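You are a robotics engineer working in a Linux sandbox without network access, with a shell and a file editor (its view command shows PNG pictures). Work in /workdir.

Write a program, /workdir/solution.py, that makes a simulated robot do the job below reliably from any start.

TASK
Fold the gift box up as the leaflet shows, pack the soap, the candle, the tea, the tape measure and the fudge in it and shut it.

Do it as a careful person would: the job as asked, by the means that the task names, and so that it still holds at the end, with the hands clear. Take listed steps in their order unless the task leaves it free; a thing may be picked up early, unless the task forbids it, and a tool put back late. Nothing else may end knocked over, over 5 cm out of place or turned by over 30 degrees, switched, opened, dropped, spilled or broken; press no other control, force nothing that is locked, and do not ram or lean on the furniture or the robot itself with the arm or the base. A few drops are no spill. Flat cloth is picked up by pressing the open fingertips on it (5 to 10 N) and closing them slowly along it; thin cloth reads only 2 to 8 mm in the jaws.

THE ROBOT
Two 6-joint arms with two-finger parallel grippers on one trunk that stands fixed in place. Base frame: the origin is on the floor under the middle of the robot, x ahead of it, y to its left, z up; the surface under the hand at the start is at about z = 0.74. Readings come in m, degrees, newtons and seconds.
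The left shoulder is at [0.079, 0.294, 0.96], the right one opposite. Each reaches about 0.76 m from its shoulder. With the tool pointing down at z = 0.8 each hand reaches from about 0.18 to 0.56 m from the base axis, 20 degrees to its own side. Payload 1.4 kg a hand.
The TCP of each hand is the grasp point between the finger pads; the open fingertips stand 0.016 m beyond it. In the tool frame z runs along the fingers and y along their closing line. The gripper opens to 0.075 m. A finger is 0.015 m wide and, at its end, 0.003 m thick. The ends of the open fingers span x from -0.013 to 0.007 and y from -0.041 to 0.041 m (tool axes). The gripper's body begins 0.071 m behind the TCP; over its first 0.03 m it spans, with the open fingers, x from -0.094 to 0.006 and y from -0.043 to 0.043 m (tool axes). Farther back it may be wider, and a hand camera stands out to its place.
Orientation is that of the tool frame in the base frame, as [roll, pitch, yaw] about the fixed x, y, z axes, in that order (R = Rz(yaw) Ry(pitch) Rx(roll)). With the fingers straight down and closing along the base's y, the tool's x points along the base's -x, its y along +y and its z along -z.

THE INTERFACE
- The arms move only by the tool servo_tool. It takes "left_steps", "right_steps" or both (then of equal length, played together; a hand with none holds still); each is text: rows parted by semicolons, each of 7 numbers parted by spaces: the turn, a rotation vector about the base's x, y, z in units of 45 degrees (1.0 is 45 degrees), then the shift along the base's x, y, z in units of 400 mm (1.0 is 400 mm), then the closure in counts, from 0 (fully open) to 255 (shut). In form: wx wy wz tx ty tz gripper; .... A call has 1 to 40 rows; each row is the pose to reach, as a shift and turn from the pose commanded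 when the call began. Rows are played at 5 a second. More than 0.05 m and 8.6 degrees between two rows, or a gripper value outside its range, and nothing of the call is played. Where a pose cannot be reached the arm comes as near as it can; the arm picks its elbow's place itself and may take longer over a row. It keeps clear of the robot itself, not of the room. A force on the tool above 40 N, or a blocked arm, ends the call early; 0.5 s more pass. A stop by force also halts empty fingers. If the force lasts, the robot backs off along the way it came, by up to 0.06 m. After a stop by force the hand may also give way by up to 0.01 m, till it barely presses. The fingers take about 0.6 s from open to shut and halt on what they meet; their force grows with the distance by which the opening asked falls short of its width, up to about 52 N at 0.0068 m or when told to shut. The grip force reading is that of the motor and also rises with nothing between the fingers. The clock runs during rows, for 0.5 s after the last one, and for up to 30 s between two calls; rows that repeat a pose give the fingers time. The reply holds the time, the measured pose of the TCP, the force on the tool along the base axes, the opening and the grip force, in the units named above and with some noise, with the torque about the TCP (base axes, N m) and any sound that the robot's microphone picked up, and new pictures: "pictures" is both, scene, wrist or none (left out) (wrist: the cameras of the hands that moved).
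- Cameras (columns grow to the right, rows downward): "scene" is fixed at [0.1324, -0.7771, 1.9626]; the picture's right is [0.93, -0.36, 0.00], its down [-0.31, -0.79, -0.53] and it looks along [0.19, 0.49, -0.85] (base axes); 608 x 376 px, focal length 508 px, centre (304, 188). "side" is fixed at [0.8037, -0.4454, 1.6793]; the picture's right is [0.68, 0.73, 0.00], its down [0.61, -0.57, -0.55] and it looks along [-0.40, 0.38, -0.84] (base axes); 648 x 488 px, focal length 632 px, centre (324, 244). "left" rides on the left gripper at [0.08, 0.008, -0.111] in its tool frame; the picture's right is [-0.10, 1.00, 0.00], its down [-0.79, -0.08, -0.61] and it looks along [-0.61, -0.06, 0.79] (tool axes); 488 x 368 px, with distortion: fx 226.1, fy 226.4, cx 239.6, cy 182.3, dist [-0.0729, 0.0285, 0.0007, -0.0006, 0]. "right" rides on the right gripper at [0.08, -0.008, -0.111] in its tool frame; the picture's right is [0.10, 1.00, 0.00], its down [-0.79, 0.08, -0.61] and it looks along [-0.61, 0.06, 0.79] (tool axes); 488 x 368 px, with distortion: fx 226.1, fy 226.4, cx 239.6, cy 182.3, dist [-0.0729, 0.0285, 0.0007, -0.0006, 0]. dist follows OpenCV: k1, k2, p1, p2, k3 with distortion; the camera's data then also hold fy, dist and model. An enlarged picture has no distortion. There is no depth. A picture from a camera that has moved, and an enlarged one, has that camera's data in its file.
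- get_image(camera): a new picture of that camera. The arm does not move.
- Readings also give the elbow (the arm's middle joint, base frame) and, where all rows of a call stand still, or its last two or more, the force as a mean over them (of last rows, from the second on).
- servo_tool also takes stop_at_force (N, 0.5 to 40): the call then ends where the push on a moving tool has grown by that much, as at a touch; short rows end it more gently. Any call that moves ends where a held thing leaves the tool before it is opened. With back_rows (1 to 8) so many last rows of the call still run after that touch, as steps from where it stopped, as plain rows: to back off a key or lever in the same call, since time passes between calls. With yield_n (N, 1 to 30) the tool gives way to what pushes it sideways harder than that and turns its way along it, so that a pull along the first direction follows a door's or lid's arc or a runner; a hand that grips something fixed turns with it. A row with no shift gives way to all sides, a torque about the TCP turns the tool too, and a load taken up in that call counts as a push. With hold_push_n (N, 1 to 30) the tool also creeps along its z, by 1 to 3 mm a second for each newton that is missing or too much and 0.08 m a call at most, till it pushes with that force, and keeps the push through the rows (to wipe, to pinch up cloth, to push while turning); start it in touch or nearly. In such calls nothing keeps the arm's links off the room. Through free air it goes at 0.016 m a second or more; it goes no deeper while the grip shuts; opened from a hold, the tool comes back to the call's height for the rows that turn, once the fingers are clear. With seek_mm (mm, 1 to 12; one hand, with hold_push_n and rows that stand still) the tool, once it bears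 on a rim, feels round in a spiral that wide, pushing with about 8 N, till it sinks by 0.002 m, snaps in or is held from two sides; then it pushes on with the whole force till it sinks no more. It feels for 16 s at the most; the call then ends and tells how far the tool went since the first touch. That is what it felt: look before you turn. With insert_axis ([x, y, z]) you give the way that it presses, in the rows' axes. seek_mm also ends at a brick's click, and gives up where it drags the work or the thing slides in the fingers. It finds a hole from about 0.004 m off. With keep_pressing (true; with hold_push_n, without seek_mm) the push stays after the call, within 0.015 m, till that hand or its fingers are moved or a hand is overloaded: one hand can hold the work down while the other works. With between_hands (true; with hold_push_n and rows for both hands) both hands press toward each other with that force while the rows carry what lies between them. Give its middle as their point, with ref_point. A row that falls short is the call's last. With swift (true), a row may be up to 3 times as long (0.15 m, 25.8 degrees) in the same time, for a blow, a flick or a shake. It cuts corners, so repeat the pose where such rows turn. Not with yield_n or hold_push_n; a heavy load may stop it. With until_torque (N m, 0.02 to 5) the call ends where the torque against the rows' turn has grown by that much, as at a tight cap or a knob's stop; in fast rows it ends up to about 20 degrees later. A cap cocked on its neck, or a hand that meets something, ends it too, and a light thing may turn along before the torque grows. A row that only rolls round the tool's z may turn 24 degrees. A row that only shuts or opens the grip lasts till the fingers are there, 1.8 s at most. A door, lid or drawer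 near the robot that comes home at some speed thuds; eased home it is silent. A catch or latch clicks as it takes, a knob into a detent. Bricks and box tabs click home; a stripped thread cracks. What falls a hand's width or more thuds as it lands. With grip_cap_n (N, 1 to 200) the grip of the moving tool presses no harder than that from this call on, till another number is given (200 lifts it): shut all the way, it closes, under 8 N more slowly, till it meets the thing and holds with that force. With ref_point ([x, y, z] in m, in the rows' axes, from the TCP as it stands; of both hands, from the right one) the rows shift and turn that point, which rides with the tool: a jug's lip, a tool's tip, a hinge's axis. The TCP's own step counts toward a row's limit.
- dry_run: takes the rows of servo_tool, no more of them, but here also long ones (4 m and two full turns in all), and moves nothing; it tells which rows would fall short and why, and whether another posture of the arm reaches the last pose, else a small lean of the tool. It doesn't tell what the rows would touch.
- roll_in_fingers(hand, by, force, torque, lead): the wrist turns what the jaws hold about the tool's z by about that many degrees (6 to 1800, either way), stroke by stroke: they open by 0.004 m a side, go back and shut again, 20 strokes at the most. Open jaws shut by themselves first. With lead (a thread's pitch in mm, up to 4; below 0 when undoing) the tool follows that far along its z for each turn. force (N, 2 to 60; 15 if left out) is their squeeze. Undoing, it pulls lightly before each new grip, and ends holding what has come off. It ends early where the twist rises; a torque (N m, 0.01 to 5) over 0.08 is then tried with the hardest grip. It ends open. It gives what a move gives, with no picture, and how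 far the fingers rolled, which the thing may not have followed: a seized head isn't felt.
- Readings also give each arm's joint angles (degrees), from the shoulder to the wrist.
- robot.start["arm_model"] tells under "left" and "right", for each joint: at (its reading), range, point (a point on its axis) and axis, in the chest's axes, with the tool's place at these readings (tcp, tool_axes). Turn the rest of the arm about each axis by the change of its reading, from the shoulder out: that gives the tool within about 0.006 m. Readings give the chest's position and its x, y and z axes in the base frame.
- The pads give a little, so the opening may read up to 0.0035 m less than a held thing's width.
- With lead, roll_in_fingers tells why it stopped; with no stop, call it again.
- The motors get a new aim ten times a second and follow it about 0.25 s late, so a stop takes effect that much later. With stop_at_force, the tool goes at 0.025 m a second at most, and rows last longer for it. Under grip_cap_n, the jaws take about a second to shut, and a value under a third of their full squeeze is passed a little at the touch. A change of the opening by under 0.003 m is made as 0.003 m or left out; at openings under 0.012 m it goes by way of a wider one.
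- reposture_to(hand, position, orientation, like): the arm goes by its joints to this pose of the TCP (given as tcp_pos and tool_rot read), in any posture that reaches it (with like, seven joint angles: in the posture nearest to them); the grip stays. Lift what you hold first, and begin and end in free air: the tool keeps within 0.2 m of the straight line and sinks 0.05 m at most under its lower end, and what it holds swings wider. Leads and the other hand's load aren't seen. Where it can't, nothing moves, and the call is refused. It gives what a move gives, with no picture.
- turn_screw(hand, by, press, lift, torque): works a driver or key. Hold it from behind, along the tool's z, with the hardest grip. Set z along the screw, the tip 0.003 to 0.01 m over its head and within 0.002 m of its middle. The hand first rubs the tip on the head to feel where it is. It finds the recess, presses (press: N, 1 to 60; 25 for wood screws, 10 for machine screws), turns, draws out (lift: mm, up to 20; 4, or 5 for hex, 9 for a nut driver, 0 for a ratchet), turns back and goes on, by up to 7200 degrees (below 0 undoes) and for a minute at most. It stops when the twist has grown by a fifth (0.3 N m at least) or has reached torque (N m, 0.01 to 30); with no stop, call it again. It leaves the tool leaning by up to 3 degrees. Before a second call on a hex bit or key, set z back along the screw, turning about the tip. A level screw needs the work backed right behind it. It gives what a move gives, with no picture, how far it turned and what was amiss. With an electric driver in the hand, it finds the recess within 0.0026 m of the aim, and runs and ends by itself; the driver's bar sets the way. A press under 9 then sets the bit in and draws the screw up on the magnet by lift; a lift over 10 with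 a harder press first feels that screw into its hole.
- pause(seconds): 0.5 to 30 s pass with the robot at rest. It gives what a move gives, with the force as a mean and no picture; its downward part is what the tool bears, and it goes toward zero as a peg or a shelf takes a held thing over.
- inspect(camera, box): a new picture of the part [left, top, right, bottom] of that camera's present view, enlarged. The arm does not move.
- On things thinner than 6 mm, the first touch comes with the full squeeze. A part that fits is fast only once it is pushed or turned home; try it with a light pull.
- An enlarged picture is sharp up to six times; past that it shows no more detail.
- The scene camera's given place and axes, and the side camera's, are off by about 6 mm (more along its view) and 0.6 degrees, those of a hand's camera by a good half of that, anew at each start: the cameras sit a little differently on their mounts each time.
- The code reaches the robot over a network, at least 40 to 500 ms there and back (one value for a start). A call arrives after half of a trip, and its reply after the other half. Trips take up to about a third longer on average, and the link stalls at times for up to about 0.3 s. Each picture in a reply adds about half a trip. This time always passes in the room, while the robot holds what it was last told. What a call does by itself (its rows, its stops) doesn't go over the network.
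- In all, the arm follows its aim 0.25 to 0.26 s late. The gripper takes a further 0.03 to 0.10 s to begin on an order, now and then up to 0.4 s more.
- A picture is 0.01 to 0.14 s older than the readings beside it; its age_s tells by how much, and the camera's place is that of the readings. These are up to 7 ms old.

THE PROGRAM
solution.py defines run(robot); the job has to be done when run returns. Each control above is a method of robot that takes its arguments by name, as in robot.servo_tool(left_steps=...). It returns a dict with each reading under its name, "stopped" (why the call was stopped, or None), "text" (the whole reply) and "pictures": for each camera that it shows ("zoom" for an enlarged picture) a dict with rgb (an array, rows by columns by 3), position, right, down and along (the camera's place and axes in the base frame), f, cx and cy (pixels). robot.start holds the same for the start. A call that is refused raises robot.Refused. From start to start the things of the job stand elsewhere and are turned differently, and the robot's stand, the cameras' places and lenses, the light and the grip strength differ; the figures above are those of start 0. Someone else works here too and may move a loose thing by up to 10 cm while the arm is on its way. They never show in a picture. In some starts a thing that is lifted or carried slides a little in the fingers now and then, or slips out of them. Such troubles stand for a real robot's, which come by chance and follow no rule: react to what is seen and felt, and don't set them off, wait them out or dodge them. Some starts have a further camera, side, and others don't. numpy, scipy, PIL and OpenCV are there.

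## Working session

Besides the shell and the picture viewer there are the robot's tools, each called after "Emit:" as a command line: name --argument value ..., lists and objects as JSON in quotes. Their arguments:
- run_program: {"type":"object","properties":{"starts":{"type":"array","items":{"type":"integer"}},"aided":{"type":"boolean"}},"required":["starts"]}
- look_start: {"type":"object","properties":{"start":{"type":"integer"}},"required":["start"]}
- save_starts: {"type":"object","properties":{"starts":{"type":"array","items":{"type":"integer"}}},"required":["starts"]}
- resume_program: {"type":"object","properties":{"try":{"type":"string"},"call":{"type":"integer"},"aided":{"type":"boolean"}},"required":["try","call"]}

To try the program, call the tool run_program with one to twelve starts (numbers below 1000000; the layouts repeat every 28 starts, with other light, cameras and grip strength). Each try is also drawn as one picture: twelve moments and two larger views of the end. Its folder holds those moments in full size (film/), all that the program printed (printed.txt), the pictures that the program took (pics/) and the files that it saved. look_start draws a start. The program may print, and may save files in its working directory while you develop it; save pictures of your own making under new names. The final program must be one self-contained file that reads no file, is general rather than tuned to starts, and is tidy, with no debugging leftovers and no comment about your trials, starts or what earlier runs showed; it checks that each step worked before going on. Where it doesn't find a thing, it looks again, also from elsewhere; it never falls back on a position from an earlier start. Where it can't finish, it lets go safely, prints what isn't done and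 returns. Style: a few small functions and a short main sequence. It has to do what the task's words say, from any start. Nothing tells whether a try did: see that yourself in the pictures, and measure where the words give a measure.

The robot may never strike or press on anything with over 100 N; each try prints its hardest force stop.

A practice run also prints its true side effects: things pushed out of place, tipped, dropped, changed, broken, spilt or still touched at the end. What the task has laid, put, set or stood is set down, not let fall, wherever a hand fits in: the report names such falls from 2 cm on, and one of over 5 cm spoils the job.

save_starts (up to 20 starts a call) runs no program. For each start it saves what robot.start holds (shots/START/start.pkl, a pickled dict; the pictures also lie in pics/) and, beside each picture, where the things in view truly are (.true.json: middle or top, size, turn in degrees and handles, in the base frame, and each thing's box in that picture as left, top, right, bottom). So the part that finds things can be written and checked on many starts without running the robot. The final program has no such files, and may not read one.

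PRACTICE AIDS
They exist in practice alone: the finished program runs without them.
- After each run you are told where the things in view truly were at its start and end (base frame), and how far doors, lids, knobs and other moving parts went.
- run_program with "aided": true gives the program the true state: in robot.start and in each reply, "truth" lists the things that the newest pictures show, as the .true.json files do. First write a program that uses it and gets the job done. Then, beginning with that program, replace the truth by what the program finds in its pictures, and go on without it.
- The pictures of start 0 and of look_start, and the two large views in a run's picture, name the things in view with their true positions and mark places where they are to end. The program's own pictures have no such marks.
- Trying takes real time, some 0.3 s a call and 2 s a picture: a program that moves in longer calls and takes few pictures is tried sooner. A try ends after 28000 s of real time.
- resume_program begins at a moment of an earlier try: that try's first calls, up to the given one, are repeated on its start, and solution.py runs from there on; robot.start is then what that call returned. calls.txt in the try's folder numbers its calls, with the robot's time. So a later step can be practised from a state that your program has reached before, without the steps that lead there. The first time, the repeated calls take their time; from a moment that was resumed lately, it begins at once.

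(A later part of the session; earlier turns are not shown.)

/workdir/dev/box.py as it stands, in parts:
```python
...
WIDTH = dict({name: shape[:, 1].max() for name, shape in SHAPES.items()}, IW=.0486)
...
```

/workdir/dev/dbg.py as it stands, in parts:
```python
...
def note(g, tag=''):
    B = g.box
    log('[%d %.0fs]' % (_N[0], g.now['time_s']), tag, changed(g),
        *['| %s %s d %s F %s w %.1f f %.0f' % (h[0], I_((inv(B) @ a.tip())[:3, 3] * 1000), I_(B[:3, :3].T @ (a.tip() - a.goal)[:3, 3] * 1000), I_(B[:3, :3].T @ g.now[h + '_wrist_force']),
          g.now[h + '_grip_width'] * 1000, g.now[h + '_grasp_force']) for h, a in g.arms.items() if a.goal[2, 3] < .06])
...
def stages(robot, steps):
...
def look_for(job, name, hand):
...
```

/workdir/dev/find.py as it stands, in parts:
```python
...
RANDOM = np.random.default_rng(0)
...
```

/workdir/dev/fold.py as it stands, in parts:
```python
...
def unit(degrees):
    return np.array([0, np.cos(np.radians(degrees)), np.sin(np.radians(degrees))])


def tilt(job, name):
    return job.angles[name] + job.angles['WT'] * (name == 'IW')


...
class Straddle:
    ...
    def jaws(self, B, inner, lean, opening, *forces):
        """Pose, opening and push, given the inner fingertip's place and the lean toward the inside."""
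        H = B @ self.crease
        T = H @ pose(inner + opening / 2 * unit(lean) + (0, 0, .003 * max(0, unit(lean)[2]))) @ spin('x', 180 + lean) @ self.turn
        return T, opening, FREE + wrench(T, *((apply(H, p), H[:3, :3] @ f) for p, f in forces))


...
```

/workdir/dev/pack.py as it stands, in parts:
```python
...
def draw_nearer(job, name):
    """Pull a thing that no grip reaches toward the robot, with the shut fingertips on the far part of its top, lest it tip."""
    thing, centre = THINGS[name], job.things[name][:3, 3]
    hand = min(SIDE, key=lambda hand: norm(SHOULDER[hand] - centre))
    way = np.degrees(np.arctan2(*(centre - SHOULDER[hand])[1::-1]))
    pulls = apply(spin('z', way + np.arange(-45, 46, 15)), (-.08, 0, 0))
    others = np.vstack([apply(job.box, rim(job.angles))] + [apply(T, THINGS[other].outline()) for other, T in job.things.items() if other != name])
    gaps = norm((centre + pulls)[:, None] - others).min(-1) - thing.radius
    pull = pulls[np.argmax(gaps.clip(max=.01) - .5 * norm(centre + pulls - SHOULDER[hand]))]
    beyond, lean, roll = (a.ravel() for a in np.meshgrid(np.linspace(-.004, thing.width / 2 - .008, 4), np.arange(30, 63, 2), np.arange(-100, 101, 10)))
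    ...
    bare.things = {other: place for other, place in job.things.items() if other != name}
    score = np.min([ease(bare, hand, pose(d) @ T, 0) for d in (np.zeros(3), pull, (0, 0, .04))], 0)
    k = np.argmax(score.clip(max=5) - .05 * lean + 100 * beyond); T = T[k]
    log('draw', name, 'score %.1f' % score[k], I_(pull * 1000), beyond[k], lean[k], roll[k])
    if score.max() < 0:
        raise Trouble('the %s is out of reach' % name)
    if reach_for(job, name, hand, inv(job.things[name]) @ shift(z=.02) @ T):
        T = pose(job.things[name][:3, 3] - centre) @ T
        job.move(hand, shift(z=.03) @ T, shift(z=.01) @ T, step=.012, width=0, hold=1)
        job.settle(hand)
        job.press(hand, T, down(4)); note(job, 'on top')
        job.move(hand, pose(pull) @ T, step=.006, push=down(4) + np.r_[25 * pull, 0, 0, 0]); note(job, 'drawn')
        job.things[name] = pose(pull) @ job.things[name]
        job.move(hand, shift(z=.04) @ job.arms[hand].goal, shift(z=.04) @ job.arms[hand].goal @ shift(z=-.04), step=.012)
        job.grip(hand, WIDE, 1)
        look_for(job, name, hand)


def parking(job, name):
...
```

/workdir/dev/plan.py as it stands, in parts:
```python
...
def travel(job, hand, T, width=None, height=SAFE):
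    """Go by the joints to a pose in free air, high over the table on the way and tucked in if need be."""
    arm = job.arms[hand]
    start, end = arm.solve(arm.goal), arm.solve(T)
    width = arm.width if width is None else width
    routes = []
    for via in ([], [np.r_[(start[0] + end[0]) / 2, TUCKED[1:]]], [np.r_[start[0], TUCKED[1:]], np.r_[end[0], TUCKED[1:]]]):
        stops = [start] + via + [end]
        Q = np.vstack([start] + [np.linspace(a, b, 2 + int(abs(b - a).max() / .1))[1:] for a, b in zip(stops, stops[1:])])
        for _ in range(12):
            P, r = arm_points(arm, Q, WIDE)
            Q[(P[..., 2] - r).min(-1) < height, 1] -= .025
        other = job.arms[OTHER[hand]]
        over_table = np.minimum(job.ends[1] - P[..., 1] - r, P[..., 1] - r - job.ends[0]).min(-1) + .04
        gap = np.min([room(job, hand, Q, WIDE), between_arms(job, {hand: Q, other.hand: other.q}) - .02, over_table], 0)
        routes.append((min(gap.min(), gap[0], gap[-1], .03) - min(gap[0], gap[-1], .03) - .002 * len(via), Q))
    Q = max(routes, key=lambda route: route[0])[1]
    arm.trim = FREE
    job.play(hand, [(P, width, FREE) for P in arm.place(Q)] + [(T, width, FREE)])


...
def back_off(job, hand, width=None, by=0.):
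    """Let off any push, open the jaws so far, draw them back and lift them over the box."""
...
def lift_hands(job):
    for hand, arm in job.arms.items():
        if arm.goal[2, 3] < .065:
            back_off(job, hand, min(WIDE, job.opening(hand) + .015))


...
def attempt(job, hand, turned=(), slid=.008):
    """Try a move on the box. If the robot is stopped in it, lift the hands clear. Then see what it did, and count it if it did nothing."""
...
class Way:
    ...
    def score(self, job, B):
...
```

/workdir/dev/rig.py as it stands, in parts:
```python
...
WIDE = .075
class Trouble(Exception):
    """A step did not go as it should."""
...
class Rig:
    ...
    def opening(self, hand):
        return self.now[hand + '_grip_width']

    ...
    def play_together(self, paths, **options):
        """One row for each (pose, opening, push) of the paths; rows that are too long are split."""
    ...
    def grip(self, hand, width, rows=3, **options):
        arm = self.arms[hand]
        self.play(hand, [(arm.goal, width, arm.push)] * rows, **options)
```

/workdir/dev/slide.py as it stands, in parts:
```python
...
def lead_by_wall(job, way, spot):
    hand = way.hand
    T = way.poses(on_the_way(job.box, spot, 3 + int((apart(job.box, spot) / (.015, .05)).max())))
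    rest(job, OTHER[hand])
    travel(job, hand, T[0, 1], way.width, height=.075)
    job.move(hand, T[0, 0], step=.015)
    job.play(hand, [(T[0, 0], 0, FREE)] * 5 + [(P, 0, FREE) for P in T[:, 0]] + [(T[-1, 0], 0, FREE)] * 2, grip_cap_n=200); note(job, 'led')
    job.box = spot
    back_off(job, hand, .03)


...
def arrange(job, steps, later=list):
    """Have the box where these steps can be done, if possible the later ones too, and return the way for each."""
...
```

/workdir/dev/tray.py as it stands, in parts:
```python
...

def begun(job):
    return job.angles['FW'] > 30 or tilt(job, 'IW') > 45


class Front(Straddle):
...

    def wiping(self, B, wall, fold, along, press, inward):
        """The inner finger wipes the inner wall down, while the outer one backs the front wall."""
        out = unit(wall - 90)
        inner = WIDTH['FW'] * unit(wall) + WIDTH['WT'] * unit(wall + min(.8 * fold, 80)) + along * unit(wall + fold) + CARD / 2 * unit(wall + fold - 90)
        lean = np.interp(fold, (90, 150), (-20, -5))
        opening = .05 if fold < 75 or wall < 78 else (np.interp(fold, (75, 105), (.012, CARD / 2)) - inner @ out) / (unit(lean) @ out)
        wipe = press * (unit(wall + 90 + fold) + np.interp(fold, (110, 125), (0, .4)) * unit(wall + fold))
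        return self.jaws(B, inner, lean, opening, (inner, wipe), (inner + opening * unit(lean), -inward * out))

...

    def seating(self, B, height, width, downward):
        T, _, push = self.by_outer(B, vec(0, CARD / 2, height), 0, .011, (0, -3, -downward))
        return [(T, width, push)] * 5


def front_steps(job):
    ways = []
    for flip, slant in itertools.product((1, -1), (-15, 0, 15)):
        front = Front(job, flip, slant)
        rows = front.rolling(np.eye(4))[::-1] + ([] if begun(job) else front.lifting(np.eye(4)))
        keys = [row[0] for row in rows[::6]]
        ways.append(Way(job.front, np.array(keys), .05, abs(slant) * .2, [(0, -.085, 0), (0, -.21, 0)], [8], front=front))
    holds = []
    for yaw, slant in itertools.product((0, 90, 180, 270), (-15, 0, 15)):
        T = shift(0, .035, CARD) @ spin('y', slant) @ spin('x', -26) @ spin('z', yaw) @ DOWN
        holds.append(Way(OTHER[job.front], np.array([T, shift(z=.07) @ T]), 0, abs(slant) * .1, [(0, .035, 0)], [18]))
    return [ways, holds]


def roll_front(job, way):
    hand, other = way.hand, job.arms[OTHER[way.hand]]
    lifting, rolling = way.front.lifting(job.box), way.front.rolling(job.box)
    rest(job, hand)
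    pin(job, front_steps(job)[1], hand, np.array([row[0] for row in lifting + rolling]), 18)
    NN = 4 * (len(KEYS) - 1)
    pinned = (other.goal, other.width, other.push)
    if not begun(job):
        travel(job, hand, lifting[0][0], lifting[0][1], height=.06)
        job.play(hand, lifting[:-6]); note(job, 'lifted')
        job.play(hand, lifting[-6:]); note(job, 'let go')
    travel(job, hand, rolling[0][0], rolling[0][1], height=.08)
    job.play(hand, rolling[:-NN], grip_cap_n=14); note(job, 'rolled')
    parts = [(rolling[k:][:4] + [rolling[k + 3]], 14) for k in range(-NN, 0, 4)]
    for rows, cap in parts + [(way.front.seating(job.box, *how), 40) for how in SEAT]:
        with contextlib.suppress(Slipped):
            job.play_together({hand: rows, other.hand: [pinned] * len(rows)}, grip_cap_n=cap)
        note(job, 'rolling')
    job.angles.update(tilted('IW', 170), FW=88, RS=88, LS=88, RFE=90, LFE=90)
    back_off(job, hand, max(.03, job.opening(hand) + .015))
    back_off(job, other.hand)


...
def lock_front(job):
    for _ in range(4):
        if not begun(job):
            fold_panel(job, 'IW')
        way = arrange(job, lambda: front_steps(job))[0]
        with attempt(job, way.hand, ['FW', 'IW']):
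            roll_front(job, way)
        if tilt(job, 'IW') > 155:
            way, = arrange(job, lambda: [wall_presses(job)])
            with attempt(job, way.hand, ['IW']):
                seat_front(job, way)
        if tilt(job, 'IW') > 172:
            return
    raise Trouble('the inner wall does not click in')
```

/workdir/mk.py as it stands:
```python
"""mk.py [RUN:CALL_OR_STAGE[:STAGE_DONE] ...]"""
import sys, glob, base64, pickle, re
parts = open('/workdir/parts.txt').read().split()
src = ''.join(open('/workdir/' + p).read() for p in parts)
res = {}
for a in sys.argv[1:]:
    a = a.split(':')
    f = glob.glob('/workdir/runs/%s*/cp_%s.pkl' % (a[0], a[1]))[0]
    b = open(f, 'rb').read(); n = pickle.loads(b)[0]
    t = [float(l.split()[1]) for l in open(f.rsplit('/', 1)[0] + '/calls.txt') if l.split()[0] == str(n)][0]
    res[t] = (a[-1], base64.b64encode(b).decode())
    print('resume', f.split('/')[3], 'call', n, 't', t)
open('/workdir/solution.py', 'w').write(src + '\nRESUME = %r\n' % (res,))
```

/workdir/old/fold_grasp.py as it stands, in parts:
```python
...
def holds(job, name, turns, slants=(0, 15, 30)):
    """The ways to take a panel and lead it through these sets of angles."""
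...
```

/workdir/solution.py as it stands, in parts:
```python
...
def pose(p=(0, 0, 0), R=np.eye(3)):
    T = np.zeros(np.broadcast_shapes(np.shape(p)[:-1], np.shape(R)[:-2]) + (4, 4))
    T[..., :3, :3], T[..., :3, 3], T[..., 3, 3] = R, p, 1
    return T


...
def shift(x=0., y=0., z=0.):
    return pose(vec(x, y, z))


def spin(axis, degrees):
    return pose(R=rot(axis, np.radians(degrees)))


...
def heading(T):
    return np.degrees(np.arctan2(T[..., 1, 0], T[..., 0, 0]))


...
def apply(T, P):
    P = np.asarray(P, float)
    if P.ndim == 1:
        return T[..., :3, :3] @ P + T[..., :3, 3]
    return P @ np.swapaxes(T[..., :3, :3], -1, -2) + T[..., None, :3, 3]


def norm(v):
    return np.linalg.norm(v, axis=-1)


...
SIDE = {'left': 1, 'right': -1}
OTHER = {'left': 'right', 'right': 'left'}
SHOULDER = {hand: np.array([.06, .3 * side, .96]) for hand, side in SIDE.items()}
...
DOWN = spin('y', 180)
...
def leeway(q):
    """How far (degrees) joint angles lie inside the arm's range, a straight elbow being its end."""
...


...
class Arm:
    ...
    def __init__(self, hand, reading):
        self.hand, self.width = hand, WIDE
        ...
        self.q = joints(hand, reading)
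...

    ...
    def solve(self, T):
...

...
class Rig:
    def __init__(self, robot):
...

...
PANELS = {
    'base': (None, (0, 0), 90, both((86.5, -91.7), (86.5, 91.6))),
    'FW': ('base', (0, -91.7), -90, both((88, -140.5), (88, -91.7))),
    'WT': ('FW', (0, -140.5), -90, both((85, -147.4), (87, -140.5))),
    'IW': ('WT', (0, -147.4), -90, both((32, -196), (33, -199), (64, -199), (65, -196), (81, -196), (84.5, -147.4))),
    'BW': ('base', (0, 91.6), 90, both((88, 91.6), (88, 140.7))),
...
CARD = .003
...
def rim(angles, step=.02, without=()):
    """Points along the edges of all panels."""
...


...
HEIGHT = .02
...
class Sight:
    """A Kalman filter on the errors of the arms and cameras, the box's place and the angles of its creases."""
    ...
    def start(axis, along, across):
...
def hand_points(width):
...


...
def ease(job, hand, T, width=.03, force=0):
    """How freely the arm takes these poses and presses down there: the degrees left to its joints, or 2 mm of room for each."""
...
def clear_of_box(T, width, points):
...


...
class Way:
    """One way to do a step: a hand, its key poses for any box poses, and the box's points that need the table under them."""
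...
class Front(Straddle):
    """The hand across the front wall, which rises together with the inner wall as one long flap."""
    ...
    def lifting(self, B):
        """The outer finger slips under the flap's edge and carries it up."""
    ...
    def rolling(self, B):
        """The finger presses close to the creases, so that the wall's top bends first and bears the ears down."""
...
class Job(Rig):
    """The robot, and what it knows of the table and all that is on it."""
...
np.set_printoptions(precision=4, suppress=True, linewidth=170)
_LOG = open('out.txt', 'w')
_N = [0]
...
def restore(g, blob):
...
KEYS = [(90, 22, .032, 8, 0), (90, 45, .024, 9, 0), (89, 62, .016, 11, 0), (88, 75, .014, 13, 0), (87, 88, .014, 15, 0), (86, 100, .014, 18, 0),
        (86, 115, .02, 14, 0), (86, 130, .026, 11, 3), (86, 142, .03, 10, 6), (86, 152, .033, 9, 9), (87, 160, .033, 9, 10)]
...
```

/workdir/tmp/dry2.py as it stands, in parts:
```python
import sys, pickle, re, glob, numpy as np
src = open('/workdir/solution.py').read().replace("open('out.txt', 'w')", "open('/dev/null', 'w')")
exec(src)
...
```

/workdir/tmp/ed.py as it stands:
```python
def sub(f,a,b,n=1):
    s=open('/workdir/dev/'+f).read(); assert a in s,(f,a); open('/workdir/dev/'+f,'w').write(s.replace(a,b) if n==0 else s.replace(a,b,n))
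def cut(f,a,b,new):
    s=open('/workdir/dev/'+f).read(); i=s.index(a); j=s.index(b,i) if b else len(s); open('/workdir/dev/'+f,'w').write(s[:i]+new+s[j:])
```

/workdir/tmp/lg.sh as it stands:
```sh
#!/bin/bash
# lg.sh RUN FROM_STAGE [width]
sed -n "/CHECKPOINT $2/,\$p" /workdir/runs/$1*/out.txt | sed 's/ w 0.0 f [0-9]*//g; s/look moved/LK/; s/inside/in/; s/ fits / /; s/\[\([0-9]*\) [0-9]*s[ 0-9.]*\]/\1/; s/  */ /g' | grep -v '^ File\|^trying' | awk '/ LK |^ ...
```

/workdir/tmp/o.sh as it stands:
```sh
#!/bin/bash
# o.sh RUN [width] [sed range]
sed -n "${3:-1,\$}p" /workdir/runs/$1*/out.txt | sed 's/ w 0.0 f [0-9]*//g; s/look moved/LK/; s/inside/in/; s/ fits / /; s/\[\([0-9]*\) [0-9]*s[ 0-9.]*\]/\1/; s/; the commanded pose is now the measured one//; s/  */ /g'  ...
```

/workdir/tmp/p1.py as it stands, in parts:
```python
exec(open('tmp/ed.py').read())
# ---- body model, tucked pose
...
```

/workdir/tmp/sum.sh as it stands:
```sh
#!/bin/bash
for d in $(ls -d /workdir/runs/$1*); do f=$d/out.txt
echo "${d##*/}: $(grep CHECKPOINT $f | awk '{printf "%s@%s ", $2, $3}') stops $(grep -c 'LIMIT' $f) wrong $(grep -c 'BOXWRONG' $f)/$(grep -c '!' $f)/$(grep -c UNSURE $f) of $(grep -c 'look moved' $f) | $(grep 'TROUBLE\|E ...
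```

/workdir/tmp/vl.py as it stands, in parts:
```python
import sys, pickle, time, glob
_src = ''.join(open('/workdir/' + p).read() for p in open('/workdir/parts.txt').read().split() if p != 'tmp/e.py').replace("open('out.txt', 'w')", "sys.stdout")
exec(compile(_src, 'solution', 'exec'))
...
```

```bash
cd /workdir; tmp/o.sh 080 200 | sed 's/| r .*//'
```

```text
360 pin at [(0, 0.035, 0)]: [5.264 0.053] 
366 lifted FW=90.2 IW=14.2 LBE=81.0 LFE=93.7 LS=56.8 RBE=90.7 RFE=90.1 WT=5.6 
367 let go FW=44.1 IW=9.9 RFE=89.3 RS=83.0 WT=1.4 
369 rolled FW=79.8 LFE=87.5 
370 rolling FW=85.7 
371 rolling FW=78.1 WT=0.2 | l -2,-85,68 d -2,12,12 F 0,-5,18 w 49.8 f 0 
372 rolling FW=56.3 IW=11.6 WT=3.0 | l 3,-103,27 d 3,-13,-27 F 2,-5,5 w 32.8 f 1 
373 rolling FW=51.7 IW=15.6 WT=5.3 | l 2,-109,23 d 2,-21,-28 F 3,-3,7 w 29.8 f 2 
374 rolling FW=46.4 IW=19.8 WT=9.1 | l 1,-117,19 d 1,-31,-30 F 4,-2,7 w 24.8 f 2 
375 rolling FW=49.2 | l 2,-116,19 d 2,-34,-24 F 2,-3,7 w 25.6 f 4 
376 rolling FW=54.0 | l 3,-111,21 d 3,-30,-14 F 4,-6,9 w 29.2 f 3 
377 rolling FW=60.7 IW=17.4 LS=57.5 WT=7.9 | l 4,-107,24 d 4,-26,-5 F 4,-7,11 w 29.2 f 2 
378 rolling FW=76.3 IW=8.2 LBE=80.3 WT=1.4 | l 4,-97,29 d 4,-15,5 F 5,-6,13 w 25.2 f 5 
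379 rolling FW=78.0 IW=7.1 WT=0.6 | l 5,-96,28 d 5,-12,7 F 3,-4,18 w 22.1 f 7 
380 rolling FW=91.4 IW=2.8 LFE=91.9 RFE=99.8 WT=-4.5 | l 3,-96,28 d 3,-8,9 F 4,-7,6 w 2.1 f 51 
381 rolling IW=6.5 RFE=97.0 WT=-2.0 | l 4,-93,29 d 4,-6,12 F 2,-5,19 w 8.4 f 1 
382 rolling | l 5,-94,30 d 5,-6,16 F 5,-4,26 w 8.4 f 1 
383 rolling RFE=100.3 | l 6,-94,28 d 6,-7,18 F 6,-6,32 w 8.4 f 1 
 unsure 111 110
391 LK -7,24,-1 296/12 err -1,-2,-0.6
CHECKPOINT front 391
```

```bash
cd /workdir; cat > tmp/p.py <<'EOF'
exec(open('tmp/ed.py').read())
sub('tray.py', "        holds.append(Way(OTHER[job.front], np.array([T, shift(z=.07) @ T]), 0, abs(slant) * .1, [(0, .035, 0)], [18]))\n",
 "        if clear_of_box(T, 0, rim(job.angles, .01, ['base'])) > .012:\n            holds.append(Way(OTHER[job.front], np.array([T, shift(z=.07) @ T]), 0, abs(slant) * .1, [(0, .035, 0)], [18]))\n")
EOF
python3 tmp/p.py; python3 mk.py 074_start1:359:ears; cat > tmp/t.py <<'EOF'
exec(open('/workdir/solution.py').read().replace("open('out.txt', 'w')", "open('/dev/null', 'w')"))
A = dict.fromkeys(PANELS, 0.); A.update(RS=86, LS=86, RFE=88, LFE=88, RBE=88, LBE=88)
for yaw in (0, 90, 180, 270):
    print(yaw, [round(1000 * clear_of_box(shift(0, .035, CARD) @ spin('y', s) @ spin('x', -26) @ spin('z', yaw) @ DOWN, 0, rim(A, .01, ['base']))) for s in (-15, 0, 15)])
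EOF
python3 tmp/t.py
```

```text
resume 074_start1 call 359 t 859.3
0 [9, 0, 0]
90 [0, 3, 0]
180 [0, 0, 9]
270 [17, 26, 17]
```

```bash
cd /workdir; cat > tmp/p.py <<'EOF'
exec(open('tmp/ed.py').read())
cut('tray.py', "    for yaw, slant in itertools.product((0, 90, 180, 270), (-15, 0, 15)):\n        T = shift(0, .035", "    return [ways, holds]", """    for slant in (-15, 0, 15):
        T = shift(0, .035, CARD) @ spin('y', slant) @ spin('x', -26) @ spin('z', -90) @ DOWN
        holds.append(Way(OTHER[job.front], np.array([T, shift(z=.07) @ T]), 0, abs(slant) * .1, [(0, .035, 0)], [18]))
""")
EOF
python3 tmp/p.py; python3 mk.py 074_start1:359:ears
```

```text
resume 074_start1 call 359 t 859.3
```

Emit:
resume_program --try "074_start1" --call 359 --aided true

```text
start 1: the program ran to its end; ended at 929 s after 28 calls; force stops 1, the hardest at 42 N; side effects: gift box inner is still touched; picture: runs/081_start1/film.png
truly, at the start (base frame, m): gift box middle [0.38, 0.093, 0.741], turned 156.0 degrees; soap middle [0.312, 0.461, 0.75], turned 132.0 degrees; gift box inside top [0.379, 0.091, 0.743], turned 156.0 degrees; candle middle [0.427, 0.374, 0.75], turned 95.0 degrees; tea middle [0.545, 0.331, 0.75], turned 177.0 degrees; tape measure middle [0.326, -0.393, 0.749], turned -90.0 degrees; fudge middle [0.54, -0.351, 0.75], turned 144.0 degrees; gift box right side middle [0.279, 0.138, 0.741], turned to 0.0 degrees (shut 90.0, open 0.0); gift box right front ear middle [0.326, 0.245, 0.741], turned to -0.0 degrees (shut 90.0, open 0.0); gift box right back ear middle [0.232, 0.032, 0.741], turned to 0.0 degrees (shut 90.0, open 0.0); gift box front wall middle [0.427, 0.199, 0.741], turned to -0.0 degrees (shut 90.0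, open 0.0); gift box wall top middle [0.439, 0.225, 0.741], turned to -0.0 degrees (shut 90.0, open 0.0); gift box inner wall middle [0.45, 0.25, 0.741], turned to 0.0 degrees (shut 90.0, open 0.0); gift box back wall middle [0.333, -0.013, 0.741], turned to -0.0 degrees (shut 90.0, open 0.0); gift box left side middle [0.482, 0.048, 0.741], turned to 0.0 degrees (shut 90.0, open 0.0); gift box left front ear middle [0.529, 0.155, 0.741], turned to -0.0 degrees (shut 90.0, open 0.0)
truly, at the end (base frame, m): gift box middle [0.374, 0.016, 0.741], turned -179.0 degrees; soap middle [0.262, 0.556, 0.75], turned -120.0 degrees; gift box inside top [0.374, 0.014, 0.743], turned -179.0 degrees; candle middle [0.353, 0.557, 0.75], turned -168.0 degrees; tea middle [0.46, 0.561, 0.75], turned -149.0 degrees; tape measure middle [0.275, -0.553, 0.749], turned -59.0 degrees; fudge middle [0.385, -0.556, 0.75], turned 151.0 degrees; gift box inner wall middle [0.373, 0.087, 0.805], turned to 23.1 degrees (shut 90.0, open 0.0); gift box wall top middle [0.372, 0.112, 0.793], turned to 51.3 degrees (shut 90.0, open 0.0); gift box front wall middle [0.372, 0.111, 0.766], turned to 82.2 degrees (shut 90.0, open 0.0); gift box right front ear middle [0.312, 0.104, 0.769], turned to 89.2 degrees (shut 90.0, open 0.0); gift box left front ear middle [0.434, 0.106, 0.77], turned to 88.1 degrees (shut 90.0, open 0.0); gift box right back ear middle [0.313, -0.073, 0.769], turned to 90.7 degrees (shut 90.0, open 0.0); gift box left back ear middle [0.438, -0.073, 0.77], turned to 87.0 degrees (shut 90.0, open 0.0); gift box back wall middle [0.375, -0.1, 0.741], turned to 0.0 degrees (shut 90.0, open 0.0); gift box right side middle [0.284, 0.015, 0.766], turned to 83.2 degrees (shut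 90.0, open 0.0)
truly, parts that move: gift box right side turns from 90 (shut) to 0 (open) degrees: 0 at the start, 0 to 86 on the way, 83.2 at the end; gift box right front ear turns from 90 (shut) to 0 (open) degrees: -0 at the start, -0 to 111 on the way, 89.2 at the end; gift box right back ear turns from 90 (shut) to 0 (open) degrees: 0 at the start, 0 to 90.8 on the way, 90.7 at the end; gift box front wall turns from 90 (shut) to 0 (open) degrees: -0 at the start, -0 to 92.4 on the way, 82.2 at the end; gift box wall top turns from 90 (shut) to 0 (open) degrees: -0 at the start, -0 to 70.5 on the way, 51.3 at the end; gift box inner wall turns from 90 (shut) to 0 (open) degrees: 0 at the start, 0 to 35.7 on the way, 23.1 at the end; gift box back wall turns from 90 (shut) to 0 (open) degrees: -0 at the start, -0.1 to 0.2 on the way, 0 at the end; gift box left side turns from 90 (shut) to 0 (open) degrees: 0 at the start, 0 to 82 on the way, 82 at the end
```

```bash
cd /workdir; tmp/o.sh 081 200 | sed 's/| r .*//'
```

```text
360 pin at [(0, 0.035, 0)]: [-6.921 0.02 ] 
366 lifted FW=88.9 IW=14.7 LBE=87.0 LFE=89.4 RBE=90.8 RFE=89.4 RS=83.0 WT=6.0 
367 let go FW=43.3 IW=9.9 LFE=87.5 LS=81.9 WT=1.4 
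369 rolled FW=91.6 IW=26.1 LFE=99.3 RFE=101.2 WT=18.8 
370 rolling LFE=100.4 RFE=102.3 WT=39.1 
371 rolling WT=41.5 | l 4,-72,64 d 4,26,8 F 1,0,14 w 49.8 f 0 
372 rolling FW=92.3 LFE=105.2 RFE=108.5 WT=46.2 | l 3,-77,61 d 3,13,7 F 3,-2,15 w 34.2 f 1 
373 rolling IW=25.0 LFE=106.3 RFE=110.0 WT=48.1 | l 2,-77,61 d 2,11,10 F 2,-3,22 w 30.0 f 0 
374 rolling LFE=107.1 RFE=111.0 RS=82.3 WT=53.1 | l 2,-79,59 d 2,8,11 F 3,-2,24 w 24.1 f 1 
375 rolling IW=34.4 RFE=109.7 WT=51.9 | l 2,-80,57 d 2,3,14 F 2,-2,21 w 27.5 f 3 
376 rolling IW=35.6 RS=83.2 WT=53.5 | l 3,-82,55 d 3,-1,20 F 3,-7,23 w 30.2 f 0 
377 rolling LFE=107.8 RS=83.9 WT=55.1 | l 3,-81,55 d 3,-0,26 F 3,-7,23 w 27.1 f 0 
378 rolling WT=56.9 | l 4,-81,54 d 4,1,30 F 3,-7,23 w 23.9 f 0 
379 rolling FW=91.5 RS=85.0 WT=57.9 | l 4,-80,54 d 4,4,32 F -0,-6,27 w 23.3 f 13 
380 rolling IW=20.7 LFE=106.0 RFE=107.7 WT=66.6 | l 2,-83,55 d 2,5,36 F 1,-5,17 
381 rolling RFE=105.8 WT=68.0 | l 2,-79,57 d 2,9,39 F -0,-3,29 w 8.4 f 1 
382 rolling IW=17.8 RS=85.7 WT=70.5 | l 6,-81,52 d 6,7,39 F 1,-4,35 w 8.4 f 2 
 NOTE 383 stopped in row 3 (left hand): LIMIT at 42 N [1.1, 1.1, 7.9] [-1.6, -0.8, 5.5]
trying again: stopped in row 3 (left hand): the force on the tool passed i
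387 LK -1,1,-0 209/8 err -1,1,-0.2 IW=37.2(+54.2)! FW=82.2(-1.7) RFE=89.2(-8.3)! LFE=88.1(-2.4) RBE=90.7(+3.6) RS=83.2(-1.8)
CHECKPOINT front 387
```

```bash
cd /workdir; cat > tmp/t.py <<'EOF'
exec(open('/workdir/solution.py').read().replace("open('out.txt', 'w')", "open('/dev/null', 'w')"))
A = dict.fromkeys(PANELS, 0.); A.update(RS=87, LS=87, RFE=88, LFE=88, RBE=88, LBE=88)
job = type('J', (), {})(); job.angles = A
W = {}
for flip in (1, -1):
    f = Front(job, flip, 0); W[flip] = np.array([r[0] for r in f.lifting(np.eye(4)) + f.rolling(np.eye(4))])
card = rim(A, .005, ['base'])
out = []
for x, y, lean, yaw, s in itertools.product((0, .02), (.02, .035, .05), (15, 26, 34), range(0, 360, 45), (-15, 0, 15)):
    T = shift(x, y, CARD) @ spin('y', s) @ spin('x', -lean) @ spin('z', yaw) @ DOWN
    c = clear_of_box(T, 0, card)
    g = [min(clear_of_box(T, 0, apply(P, hand_points(.05)).reshape(-1, 3)), clear_of_box(P, .05, apply(T, hand_points(0)))) for P in W.values()]
    if c > .009: out.append((round(min(g) * 1000), round(c * 1000), x, y, lean, yaw, s, np.round(g, 3)))
for o in sorted(out, key=lambda o: -o[0])[:25]: print(*o)
EOF
python3 tmp/t.py
```

```text
65 9 0 0.035 26 0 -15 [0.066 0.065]
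65 9 0 0.035 26 180 15 [0.065 0.066]
64 9 0 0.02 34 0 -15 [0.064 0.064]
64 9 0 0.02 34 180 15 [0.064 0.064]
50 17 0 0.02 26 0 -15 [0.051 0.05 ]
50 17 0 0.02 26 180 15 [0.05  0.051]
50 13 0 0.05 34 225 15 [0.05 0.05]
50 13 0 0.05 34 315 -15 [0.05 0.05]
50 15 0.02 0.02 26 0 -15 [0.051 0.05 ]
50 10 0.02 0.02 26 180 15 [0.05  0.051]
50 10 0.02 0.05 34 225 0 [0.051 0.05 ]
47 19 0 0.035 15 0 -15 [0.048 0.047]
47 12 0 0.035 15 0 0 [0.047 0.047]
47 12 0 0.035 15 180 0 [0.047 0.047]
47 19 0 0.035 15 180 15 [0.047 0.048]
47 17 0.02 0.035 15 0 -15 [0.048 0.047]
47 12 0.02 0.035 15 180 0 [0.047 0.047]
47 13 0.02 0.035 15 180 15 [0.047 0.048]
37 18 0 0.035 34 270 0 [0.037 0.037]
37 13 0.02 0.035 34 270 0 [0.037 0.037]
36 11 0.02 0.035 34 270 -15 [0.037 0.036]
35 10 0 0.035 34 225 0 [0.047 0.035]
35 21 0 0.035 34 225 15 [0.035 0.035]
35 21 0 0.035 34 315 -15 [0.035 0.035]
35 10 0 0.035 34 315 0 [0.035 0.047]
```

```bash
cd /workdir; tmp/o.sh 073 170 | head -24; echo; tmp/lg.sh 074_start5 survey 200 | tr ';' '\n' | grep -v "park\|sees" | head -24; tmp/sum.sh 074
```

```text
45 on top | l 147,425,26 d 3,4,6 F 1,0,5
46 drawn | l 128,421,27 d -1,3,7 F 5,1,2
RESULT 58 -60 0 4 -3,0 0.75
55 on top | l 146,420,25 d 5,-0,5 F -3,-1,5
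56 drawn | l 127,416,25 d 1,-0,5 F 3,1,2
RESULT 57 -80 0 4 -3,0 0.75
66 on top | l 144,422,37 d 6,3,7 F -2,-1,4 w 29.7 f 0
67 drawn | l 125,418,36 d 2,3,7 F 5,2,4 w 29.7 f 0
RESULT 56 -50 0.03 4 -16,3 0.75
 NOTE 77 stopped in row 11 (left hand): the arm was blocked [0.1, -0.3, 0.8] [0.2, -0.2, -1.0]
TROUBLE stopped in row 11 (left hand): the arm was blocked

CHECKPOINT survey 38
 
40 fudge moved 2,-1,-1 err 1,-6,-2 z 750 
42 picked fudge | r 52,-353,4 d -1,1,-4 F -0,-0,3 w 35.9 f 5 
47 above | r -21,-484,29 d -0,2,-2 F -2,2,0 w 35.9
TROUBLE the tea is out of reach

074_start0:  stops 0 wrong 0/0/0 of 0 | TROUBLE a move fell short
074_start1: survey@39 clear@113 sides@276 ears@343  stops 0 wrong 0/0/0 of 25 | TypeError: can't multiply sequence by non-int of type 'numpy.bool'
074_start10:  stops 0 wrong 0/0/0 of 0 | TROUBLE a move fell short
074_start12: survey@38 clear@108  stops 0 wrong 0/3/0 of 23 | TROUBLE the RS does not stay up
074_start2: survey@38 clear@120  stops 7 wrong 2/2/2 of 14 | TROUBLE found no place for the box that suits the next step
074_start3: survey@38 clear@93 sides@272  stops 2 wrong 0/6/2 of 24 | TROUBLE the ear LFE does not stay in
074_start5: survey@38  stops 0 wrong 0/0/0 of 0 | TROUBLE the tea is out of reach
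074_start7: survey@38  stops 1 wrong 0/0/0 of 0 | TROUBLE stopped in row 10 (right hand): the force on the tool passed its limit at 40 N (th
074_start8: survey@38 clear@102 sides@251 ears@324  stops 0 wrong 0/2/0 of 25 | TypeError: can't multiply sequence by non-int of type 'numpy.bool'
074_start9: survey@39 clear@109 sides@292  stops 1 wrong 0/3/1 of 24 | TROUBLE the ear LFE does not stay in
```

```bash
cd /workdir; cat tmp/far.py | head -30; cat tmp/smoke.py | head -40; grep -n "lean\|roll" runs/073*/solution.py | tail -8 | cut -c1-220
```

```text
import sys, glob, json, pickle
for f in ('kin','rig','box','things','plan','job'): exec(open(f'/workdir/dev/{f}.py').read())
sys.path.insert(0,'dev'); from fake import Fake
for n in range(28):
    f=Fake(n); job=Job(f); job.leaflet=planar(2,0,-90); job.leaflet_half=.2
    out=[]
    for t in f.start['truth']:
        if t['name'] in THINGS:
            p=np.array(t['centre'][:2]); h='left' if p[1]>0 else 'right'; r=norm(p-SHOULDER[h][:2])
            res=[]
            for skews,offs in (((0,),(0,)),((-25,0,25),(0,.015))):
                yaws={'candle':np.arange(0,360,15),'tape measure':np.arange(0,360,90)}.get(t['name'],(0,180))
                Y,S,K,O=np.meshgrid(yaws,np.arange(-10,56,5),skews,offs)
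                T=planar(*p,t['yaw']+Y.ravel())@shift(-O.ravel(),0,.008)@spin('z',K.ravel())@spin('y',-S.ravel())@DOWN
                e=ease(job,h,T,.075); res.append(e.max())
            if res[0]<5: out.append('%s r=%.2f %.0f %.0f'%(t['name'],r,*res))
    print(n,out, [k for k in THINGS if k not in [t['name'] for t in f.start['truth']]])
"""runs solution.py's run() against a dummy robot to catch plain errors"""
import os, sys, pickle, glob, numpy as np, cv2
os.makedirs('/tmp/smoke', exist_ok=True); os.chdir('/tmp/smoke')
ns = {}; exec(compile(open('/workdir/solution.py').read(), 'solution.py', 'exec'), ns)
S = pickle.load(open('/workdir/shots/2/start.pkl', 'rb'))
class R:
    class Refused(Exception): pass
    def __init__(s): s.start = dict(S, time_s=next(iter(ns['RESUME']), 0), pictures={} if ns['RESUME'] else S['pictures']); s.n = 0
    def __getattr__(s, name):
        def call(**k):
            s.n += 1
            if s.n > int(sys.argv[1]): raise SystemExit
            return dict(S, text='', stopped=None, truth=[], pictures=dict(S['pictures'], zoom=S['pictures']['scene']))
        return call
try: ns['run'](R())
except SystemExit: pass
print(open('out.txt').read()[-int(sys.argv[2]) if len(sys.argv) > 2 else -600:])
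1733:    x, y, turn, lean = THINGS[name].slot
1734:    slot = shift(x, y, CARD) @ spin('z', turn) @ shift(z=.001 * (lean != 0) + LOW_HOLD) @ spin('x', lean) @ shift(z=-LOW_HOLD)
1793:    along, lean = np.interp(angle, (0, 115, 165), (.148, .15, .125)), np.interp(angle, (30, 90, 160), (42, 30, 15))
1795:    R = (B @ spin('x', -lean) @ spin('y', slant) @ spin('z', yaw) @ DOWN)[:3, :3]
2011:    for lean, roll, width, force in [(58, -60, 0, 4), (57, -80, 0, 4), (56, -50, .03, 4), (54, -100, 0, 10), (44, -100, 0, 4), (50, -100, 0, 4)]:
2014:        T = pose(centre + (0, 0, HEIGHT) - .5 * pull) @ spin('z', way) @ spin('y', -lean) @ spin('z', roll) @ DOWN
2016:        if ease(job, hand, T[None], 0)[0] < 0: log('no reach', lean, roll); continue
2022:        W2, z = where(); log('RESULT', lean, roll, width, force, I_((W2 - W)[:2, 3] * 1000), z)
```

```bash
cd /workdir; cat > tmp/t.py <<'EOF'
import sys, glob, pickle
exec(open('/workdir/solution.py').read().replace("open('out.txt', 'w')", "sys.stdout"))
def load(f):
    S = pickle.load(open('/workdir/shots/2/start.pkl', 'rb'))
    g = Job.__new__(Job); Rig.__init__(g, type('R', (), {'start': S})); g.sight = Sight.__new__(Sight)
    restore(g, base64.b64encode(open(glob.glob('/workdir/runs/' + f)[0], 'rb').read())); return g
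job = load('074_start5/cp_survey.pkl')
name = 'tea'; centre = job.things[name][:3, 3]; print(centre, heading(job.things[name]), job.leaflet[:2, 3], job.edge)
hand = min(SIDE, key=lambda hand: norm(SHOULDER[hand] - centre)); print(hand, norm((SHOULDER[hand] - centre)[:2]))
way = np.degrees(np.arctan2(*(centre - SHOULDER[hand])[1::-1]))
bare = copy.copy(job); bare.things = {o: p for o, p in job.things.items() if o != name}
for beyond in (-.012, -.004, .004, .012, .02, .03):
  for w in (0, .03):
    lean, roll = (a.ravel() for a in np.meshgrid(np.arange(30, 75, 2), np.arange(-110, 111, 10)))
    T = pose(centre + (0, 0, HEIGHT)) @ spin('z', way) @ shift(beyond) @ spin('y', -lean) @ spin('z', roll) @ DOWN
    T = T @ shift(y=w / 2 * np.sign(T[:, 2, 1]))
    s = np.min([ease(bare, hand, pose(d) @ T, w) for d in (np.zeros(3), (0, 0, .04))], 0)
    out = []
    for lim in (.3, .5, .66, 1):
        k = np.argmax(s - 99 * (abs(T[:, 2, 1]) > lim)); out.append('%.1f(%d,%d)' % (s[k], lean[k], roll[k]))
    print(beyond, w, out, 'leeway', leeway(job.arms[hand].solve(T)).max().round(1))
EOF
python3 tmp/t.py
```

```text
[0.7743 0.2581 0.    ] 82.75670775470029 [ 0.7899 -0.062 ] 0.30000000000000016
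left 0.7155370807233998
-0.012 0 ['2.7(52,-20)', '8.7(54,-30)', '15.2(58,-50)', '22.9(74,-90)'] leeway 22.9
-0.012 0.03 ['5.8(54,-20)', '9.9(56,-30)', '13.5(58,-50)', '22.9(74,-90)'] leeway 22.9
-0.004 0 ['-3.6(52,10)', '3.4(54,-30)', '12.3(58,-50)', '20.9(74,-90)'] leeway 20.9
-0.004 0.03 ['-3.6(34,-20)', '5.3(56,-30)', '10.1(58,-50)', '20.9(74,-90)'] leeway 20.9
0.004 0 ['-1.1(56,-20)', '-1.1(56,-20)', '8.6(58,-50)', '18.8(74,-90)'] leeway 18.8
0.004 0.03 ['-3.6(34,-30)', '-3.6(30,-100)', '5.7(58,-50)', '18.7(74,-90)'] leeway 18.7
0.012 0 ['-3.6(34,-20)', '-3.6(30,-110)', '3.3(58,-50)', '16.4(74,-90)'] leeway 16.5
0.012 0.03 ['-3.6(42,-20)', '-3.6(32,-60)', '-3.6(40,-110)', '16.3(74,-90)'] leeway 16.4
0.02 0 ['-2.4(62,-10)', '-0.5(62,-20)', '-0.5(62,-20)', '13.8(74,-90)'] leeway 13.8
0.02 0.03 ['-3.6(40,-20)', '-3.6(42,-40)', '-3.6(34,-70)', '13.6(74,-90)'] leeway 13.7
0.03 0 ['-3.6(30,-30)', '-0.9(66,-30)', '-0.9(66,-30)', '9.7(74,-90)'] leeway 9.9
0.03 0.03 ['-3.6(34,-30)', '-3.6(30,-90)', '-3.6(36,-110)', '9.5(74,-90)'] leeway 9.6
```

```bash
cd /workdir; grep -n "draw\|TROUBLE\|park" runs/074_start5/out.txt | cut -c1-150; grep -n "def draw_nearer" -A22 runs/074_start5/solution.py | grep -n "meshgrid\|abs(T\|score" | cut -c1-220
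```

```text
29:park fudge right 11.5 360,-560
37:park tape measure right 9.1 450,-560
45:park candle left 11.5 360,560
53:park soap left 8.1 450,560
61:draw tea score 6.4 -76,25,0 0.002666666666666667 56 -50
65:[99 218s] drawn  | l 54,416,6 d -7,-4,-14 F 5,0,1 w 0.0 f 44
68:draw tea score 6.1 -76,25,0 0.002666666666666667 56 -50
72:[111 237s] drawn  | l 53,416,8 d -8,-4,-12 F 4,1,0 w 0.0 f 39
75:draw tea score 6.9 -76,25,0 0.002666666666666667 56 -50
79:[123 255s] drawn  | l 56,418,7 d -4,-2,-13 F 3,0,1 w 0.0 f 44
82:draw tea score 8.0 -76,25,0 0.002666666666666667 56 -50
86:[135 274s] drawn  | l 54,418,7 d -4,-3,-13 F 5,1,1 w 0.0 f 45
89:draw tea score 7.5 -76,25,0 0.002666666666666667 56 -50
93:[147 294s] drawn  | l 50,417,7 d -8,-4,-13 F 4,-0,1 w 0.0 f 40
96:draw tea score 6.9 -76,25,0 0.002666666666666667 56 -50
100:[159 312s] drawn  | l 54,417,6 d -6,-5,-14 F 5,-1,1 w 0.0 f 36
103:draw tea score 4.8 -76,25,0 0.002666666666666667 56 50
107:[171 334s] drawn  | l 56,416,6 d -7,-6,-14 F 5,1,1 w 0.0 f 44
111:draw tea score 8.3 -76,25,0 0.002666666666666667 56 -50
114:draw tea score -3.6 -80,5,0 0.016 30 -100
115:TROUBLE the tea is out of reach
10:1670-    beyond, lean, roll = (a.ravel() for a in np.meshgrid(np.linspace(-.004, thing.width / 2 - .008, 4), np.arange(30, 63, 2), np.arange(-100, 101, 10)))
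12:1672-    T, lean, beyond, roll = (a[abs(T[:, 2, 1]) < .64] for a in (T, lean, beyond, roll))  # else the finger's slippery back touches, not its pad
15:1675-    score = np.min([ease(bare, hand, pose(d) @ T, 0) for d in (np.zeros(3), pull, (0, 0, .04))], 0)
16:1676-    k = np.argmax(score.clip(max=5) - .05 * lean + 100 * beyond); T = T[k]
17:1677-    log('draw', name, 'score %.1f' % score[k], I_(pull * 1000), beyond[k], lean[k], roll[k])
18:1678-    if score.max() < 0:
```

```bash
cd /workdir; cat > tmp/p.py <<'EOF'
exec(open('tmp/ed.py').read())
sub('pack.py', "with the shut fingertips on the far part of its top", "with one fingertip on the far part of its top")
sub('pack.py', "    T, lean, beyond, roll = (a[abs(T[:, 2, 1]) < .64] for a in (T, lean, beyond, roll))  # else the finger's slippery back touches, not its pad\n",
 "    T, lean, beyond, roll = (a[abs(T[:, 2, 1]) < .64] for a in (T @ shift(y=.015 * np.sign(T[:, 2, 1])), lean, beyond, roll))  # else the finger's slippery back touches, not its pad\n")
sub('pack.py', "ease(bare, hand, pose(d) @ T, 0) for d in", "ease(bare, hand, pose(d) @ T) for d in")
sub('pack.py', "np.argmax(score.clip(max=5) - .05 * lean + 100 * beyond)", "np.argmax(score.clip(max=4) - .05 * lean + 100 * beyond + RANDOM.uniform(0, job.mishaps, len(T)))")
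sub('pack.py', "step=.012, width=0, hold=1)", "step=.012, width=.03, hold=1)")
sub('pack.py', "        job.grip(hand, WIDE, 1)\n        look_for(job, name, hand)\n", "        job.grip(hand, WIDE, 1)\n        look_for(job, name, hand)\n        job.mishaps = (job.mishaps + 1) * int(norm(job.things[name][:3, 3] - centre) < .015)\n")
sub('plan.py', "    width = arm.width if width is None else width\n    easing", "    width = arm.width if width is None else np.clip(job.opening(hand) + .015, width, WIDE)\n    easing")
sub('plan.py', "back_off(job, hand, min(WIDE, job.opening(hand) + .015))", "back_off(job, hand, 0)")
sub('tray.py', "back_off(job, hand, max(.03, job.opening(hand) + .015))", "back_off(job, hand, .03)")
cut('tray.py', "    for slant in (-15, 0, 15):\n        T = shift(0, .035", "    return [ways, holds]", """    for yaw, slant in ((0, -15), (180, 15), (0, 0), (180, 0), (270, 0)):
        T = shift(0, .025, CARD) @ spin('y', slant) @ spin('x', -26 if slant or yaw == 270 else -16) @ spin('z', yaw) @ DOWN
        holds.append(Way(OTHER[job.front], np.array([T, shift(z=.07) @ T]), 0, 0 if slant else 3, [(0, .025, 0)], [18]))
""")
sub('tray.py', "opening = .05 if fold < 75 or wall < 78 else (np.interp(fold, (75, 105), (.012, CARD / 2)) - inner @ out) / (unit(lean) @ out)",
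 "opening = min(.062, (np.interp(fold, (90, 125), (.025, CARD / 2)) - inner @ out) / (unit(lean) @ out)) if fold > 60 else .062")
EOF
python3 tmp/p.py; grep -n "def lift_hands" -A5 dev/plan.py; sed -n '/^def roll_front/,/^def wall_presses/p' dev/tray.py
```

```text
134:def lift_hands(job):
135-    for hand, arm in job.arms.items():
136-        if arm.goal[2, 3] < .065:
137-            back_off(job, hand, 0)
138-
139-
def roll_front(job, way):
    hand, other = way.hand, job.arms[OTHER[way.hand]]
    lifting, rolling = way.front.lifting(job.box), way.front.rolling(job.box)
    rest(job, hand)
    pin(job, front_steps(job)[1], hand, np.array([row[0] for row in lifting + rolling]), 18)
    NN = 4 * (len(KEYS) - 1)
    pinned = (other.goal, other.width, other.push)
    if not begun(job):
        travel(job, hand, lifting[0][0], lifting[0][1], height=.06)
        job.play(hand, lifting[:-6]); note(job, 'lifted')
        job.play(hand, lifting[-6:]); note(job, 'let go')
    travel(job, hand, rolling[0][0], rolling[0][1], height=.08)
    job.play(hand, rolling[:-NN], grip_cap_n=14); note(job, 'rolled')
    parts = [(rolling[k:][:4] + [rolling[k + 3]], 14) for k in range(-NN, 0, 4)]
    for rows, cap in parts + [(way.front.seating(job.box, *how), 40) for how in SEAT]:
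        with contextlib.suppress(Slipped):
            job.play_together({hand: rows, other.hand: [pinned] * len(rows)}, grip_cap_n=cap)
        note(job, 'rolling')
    job.angles.update(tilted('IW', 170), FW=88, RS=88, LS=88, RFE=90, LFE=90)
    back_off(job, hand, .03)
    back_off(job, other.hand)


def wall_presses(job):
```

```bash
cd /workdir; cat > tmp/p.py <<'EOF'
exec(open('tmp/ed.py').read())
cut('tray.py', "    def wiping(", "    def seating", '''    def wiping(self, B, wall, fold, along, lean, gap, press, inward):
        """The inner fingertip presses on the inner wall, so far along it, and the outer one keeps a gap from the front wall or backs it."""
        out = unit(wall - 90)
        inner = WIDTH['FW'] * unit(wall) + WIDTH['WT'] * unit(wall + min(.8 * fold, 80)) + along * unit(wall + fold) + CARD / 2 * unit(wall + fold - 90)
        opening = (CARD / 2 + gap - inner @ out) / (unit(lean) @ out)
        return self.jaws(B, inner, lean, opening, (inner, press * unit(wall + 90 + fold)), (inner + opening * unit(lean), -inward * out))

    def rolling(self, B):
        """The wall's top bends first, till it lies on the ears, then the inner wall. A roll that has sprung open is taken up between both fingers."""
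        if self.fold < 85:
            keys = [(self.wall - 18, self.fold, .032, -20, .03, 0, 0), (self.wall + 12, self.fold, .03, -20, .03, 2, 0), (90, self.fold, .03, -20, .03, 3, 0)]
            keys += [key for key in ROLL if key[1] > self.fold]
        else:
            keys = [(self.wall, self.fold - 12, .037, -35, .015, 0, 0), (self.wall, 177 - self.wall, .037, -35, .008, 3, 0),
                    (self.wall + 8, 172 - self.wall, .035, -33, 0, 4, 4), (80, 108, .03, -22, 0, 8, 4)] + ROLL[-4:]
        rows = [self.wiping(B, *key) for a, b in zip(keys, keys[1:]) for key in np.linspace(a, b, 4, endpoint=False)] + [self.wiping(B, *keys[-1])]
        return [(shift(z=z) @ rows[0][0], *rows[0][1:]) for z in (.06, .04, .02)] + rows

''')
sub('tray.py', "def begun(job):", '''# Front wall's angle, fold, place on the inner wall, hand's lean, gap to the front wall, push of the inner finger and of the outer one.
ROLL = [(90, 22, .03, -20, .03, 8, 0), (90, 45, .028, -20, .03, 9, 0), (89, 65, .028, -20, .03, 9, 0), (84, 82, .028, -20, .028, 9.5, -1),
        (82, 98, .028, -19, .02, 10, -1), (82, 112, .029, -16, .007, 10, 0), (83, 126, .031, -12, 0, 10, 3), (84, 140, .033, -8, 0, 9, 6),
        (86, 150, .033, -5, 0, 9, 9), (87, 160, .033, -5, 0, 9, 10)]
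SEAT = [(.018, 0, 0), (.016, .0085, 8), (.012, .0085, 14), (.008, .0085, 20)]


def begun(job):''')
sub('tray.py', "    NN = 4 * (len(KEYS) - 1)\n", "    NN = 28\n")
sub('tray.py', """    parts = [(rolling[k:][:4] + [rolling[k + 3]], 14) for k in range(-NN, 0, 4)]
    for rows, cap in parts + [(way.front.seating(job.box, *how), 40) for how in SEAT]:
        with contextlib.suppress(Slipped):
            job.play_together({hand: rows, other.hand: [pinned] * len(rows)}, grip_cap_n=cap)
        note(job, 'rolling')
""", """    parts = [(rolling[k:][:4] + [rolling[k + 3]], 14) for k in range(-NN, 0, 4)]
    for k, (rows, cap) in enumerate(parts + [(way.front.seating(job.box, *how), 40) for how in SEAT]):
        if k > len(parts) and not .0065 < job.opening(hand) < .013:
            raise Trouble('the front wall is not between the fingers')
        with contextlib.suppress(Slipped):
            job.play_together({hand: rows, other.hand: [pinned] * len(rows)}, grip_cap_n=cap)
        note(job, 'rolling')
""")
sub('tray.py', "if tilt(job, 'IW') > 155:", "if tilt(job, 'IW') > 160:")
EOF
python3 tmp/p.py; cat > tmp/e.py <<'EOF'

def once(job):
    way = arrange(job, lambda: front_steps(job))[0]
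    with attempt(job, way.hand, ['FW', 'IW']):
        roll_front(job, way)

def run(robot):
    stages(robot, [('ears', None), ('front', once), ('front2', once)])
EOF
python3 mk.py 074_start1:359:ears
```

```text
resume 074_start1 call 359 t 859.3
```

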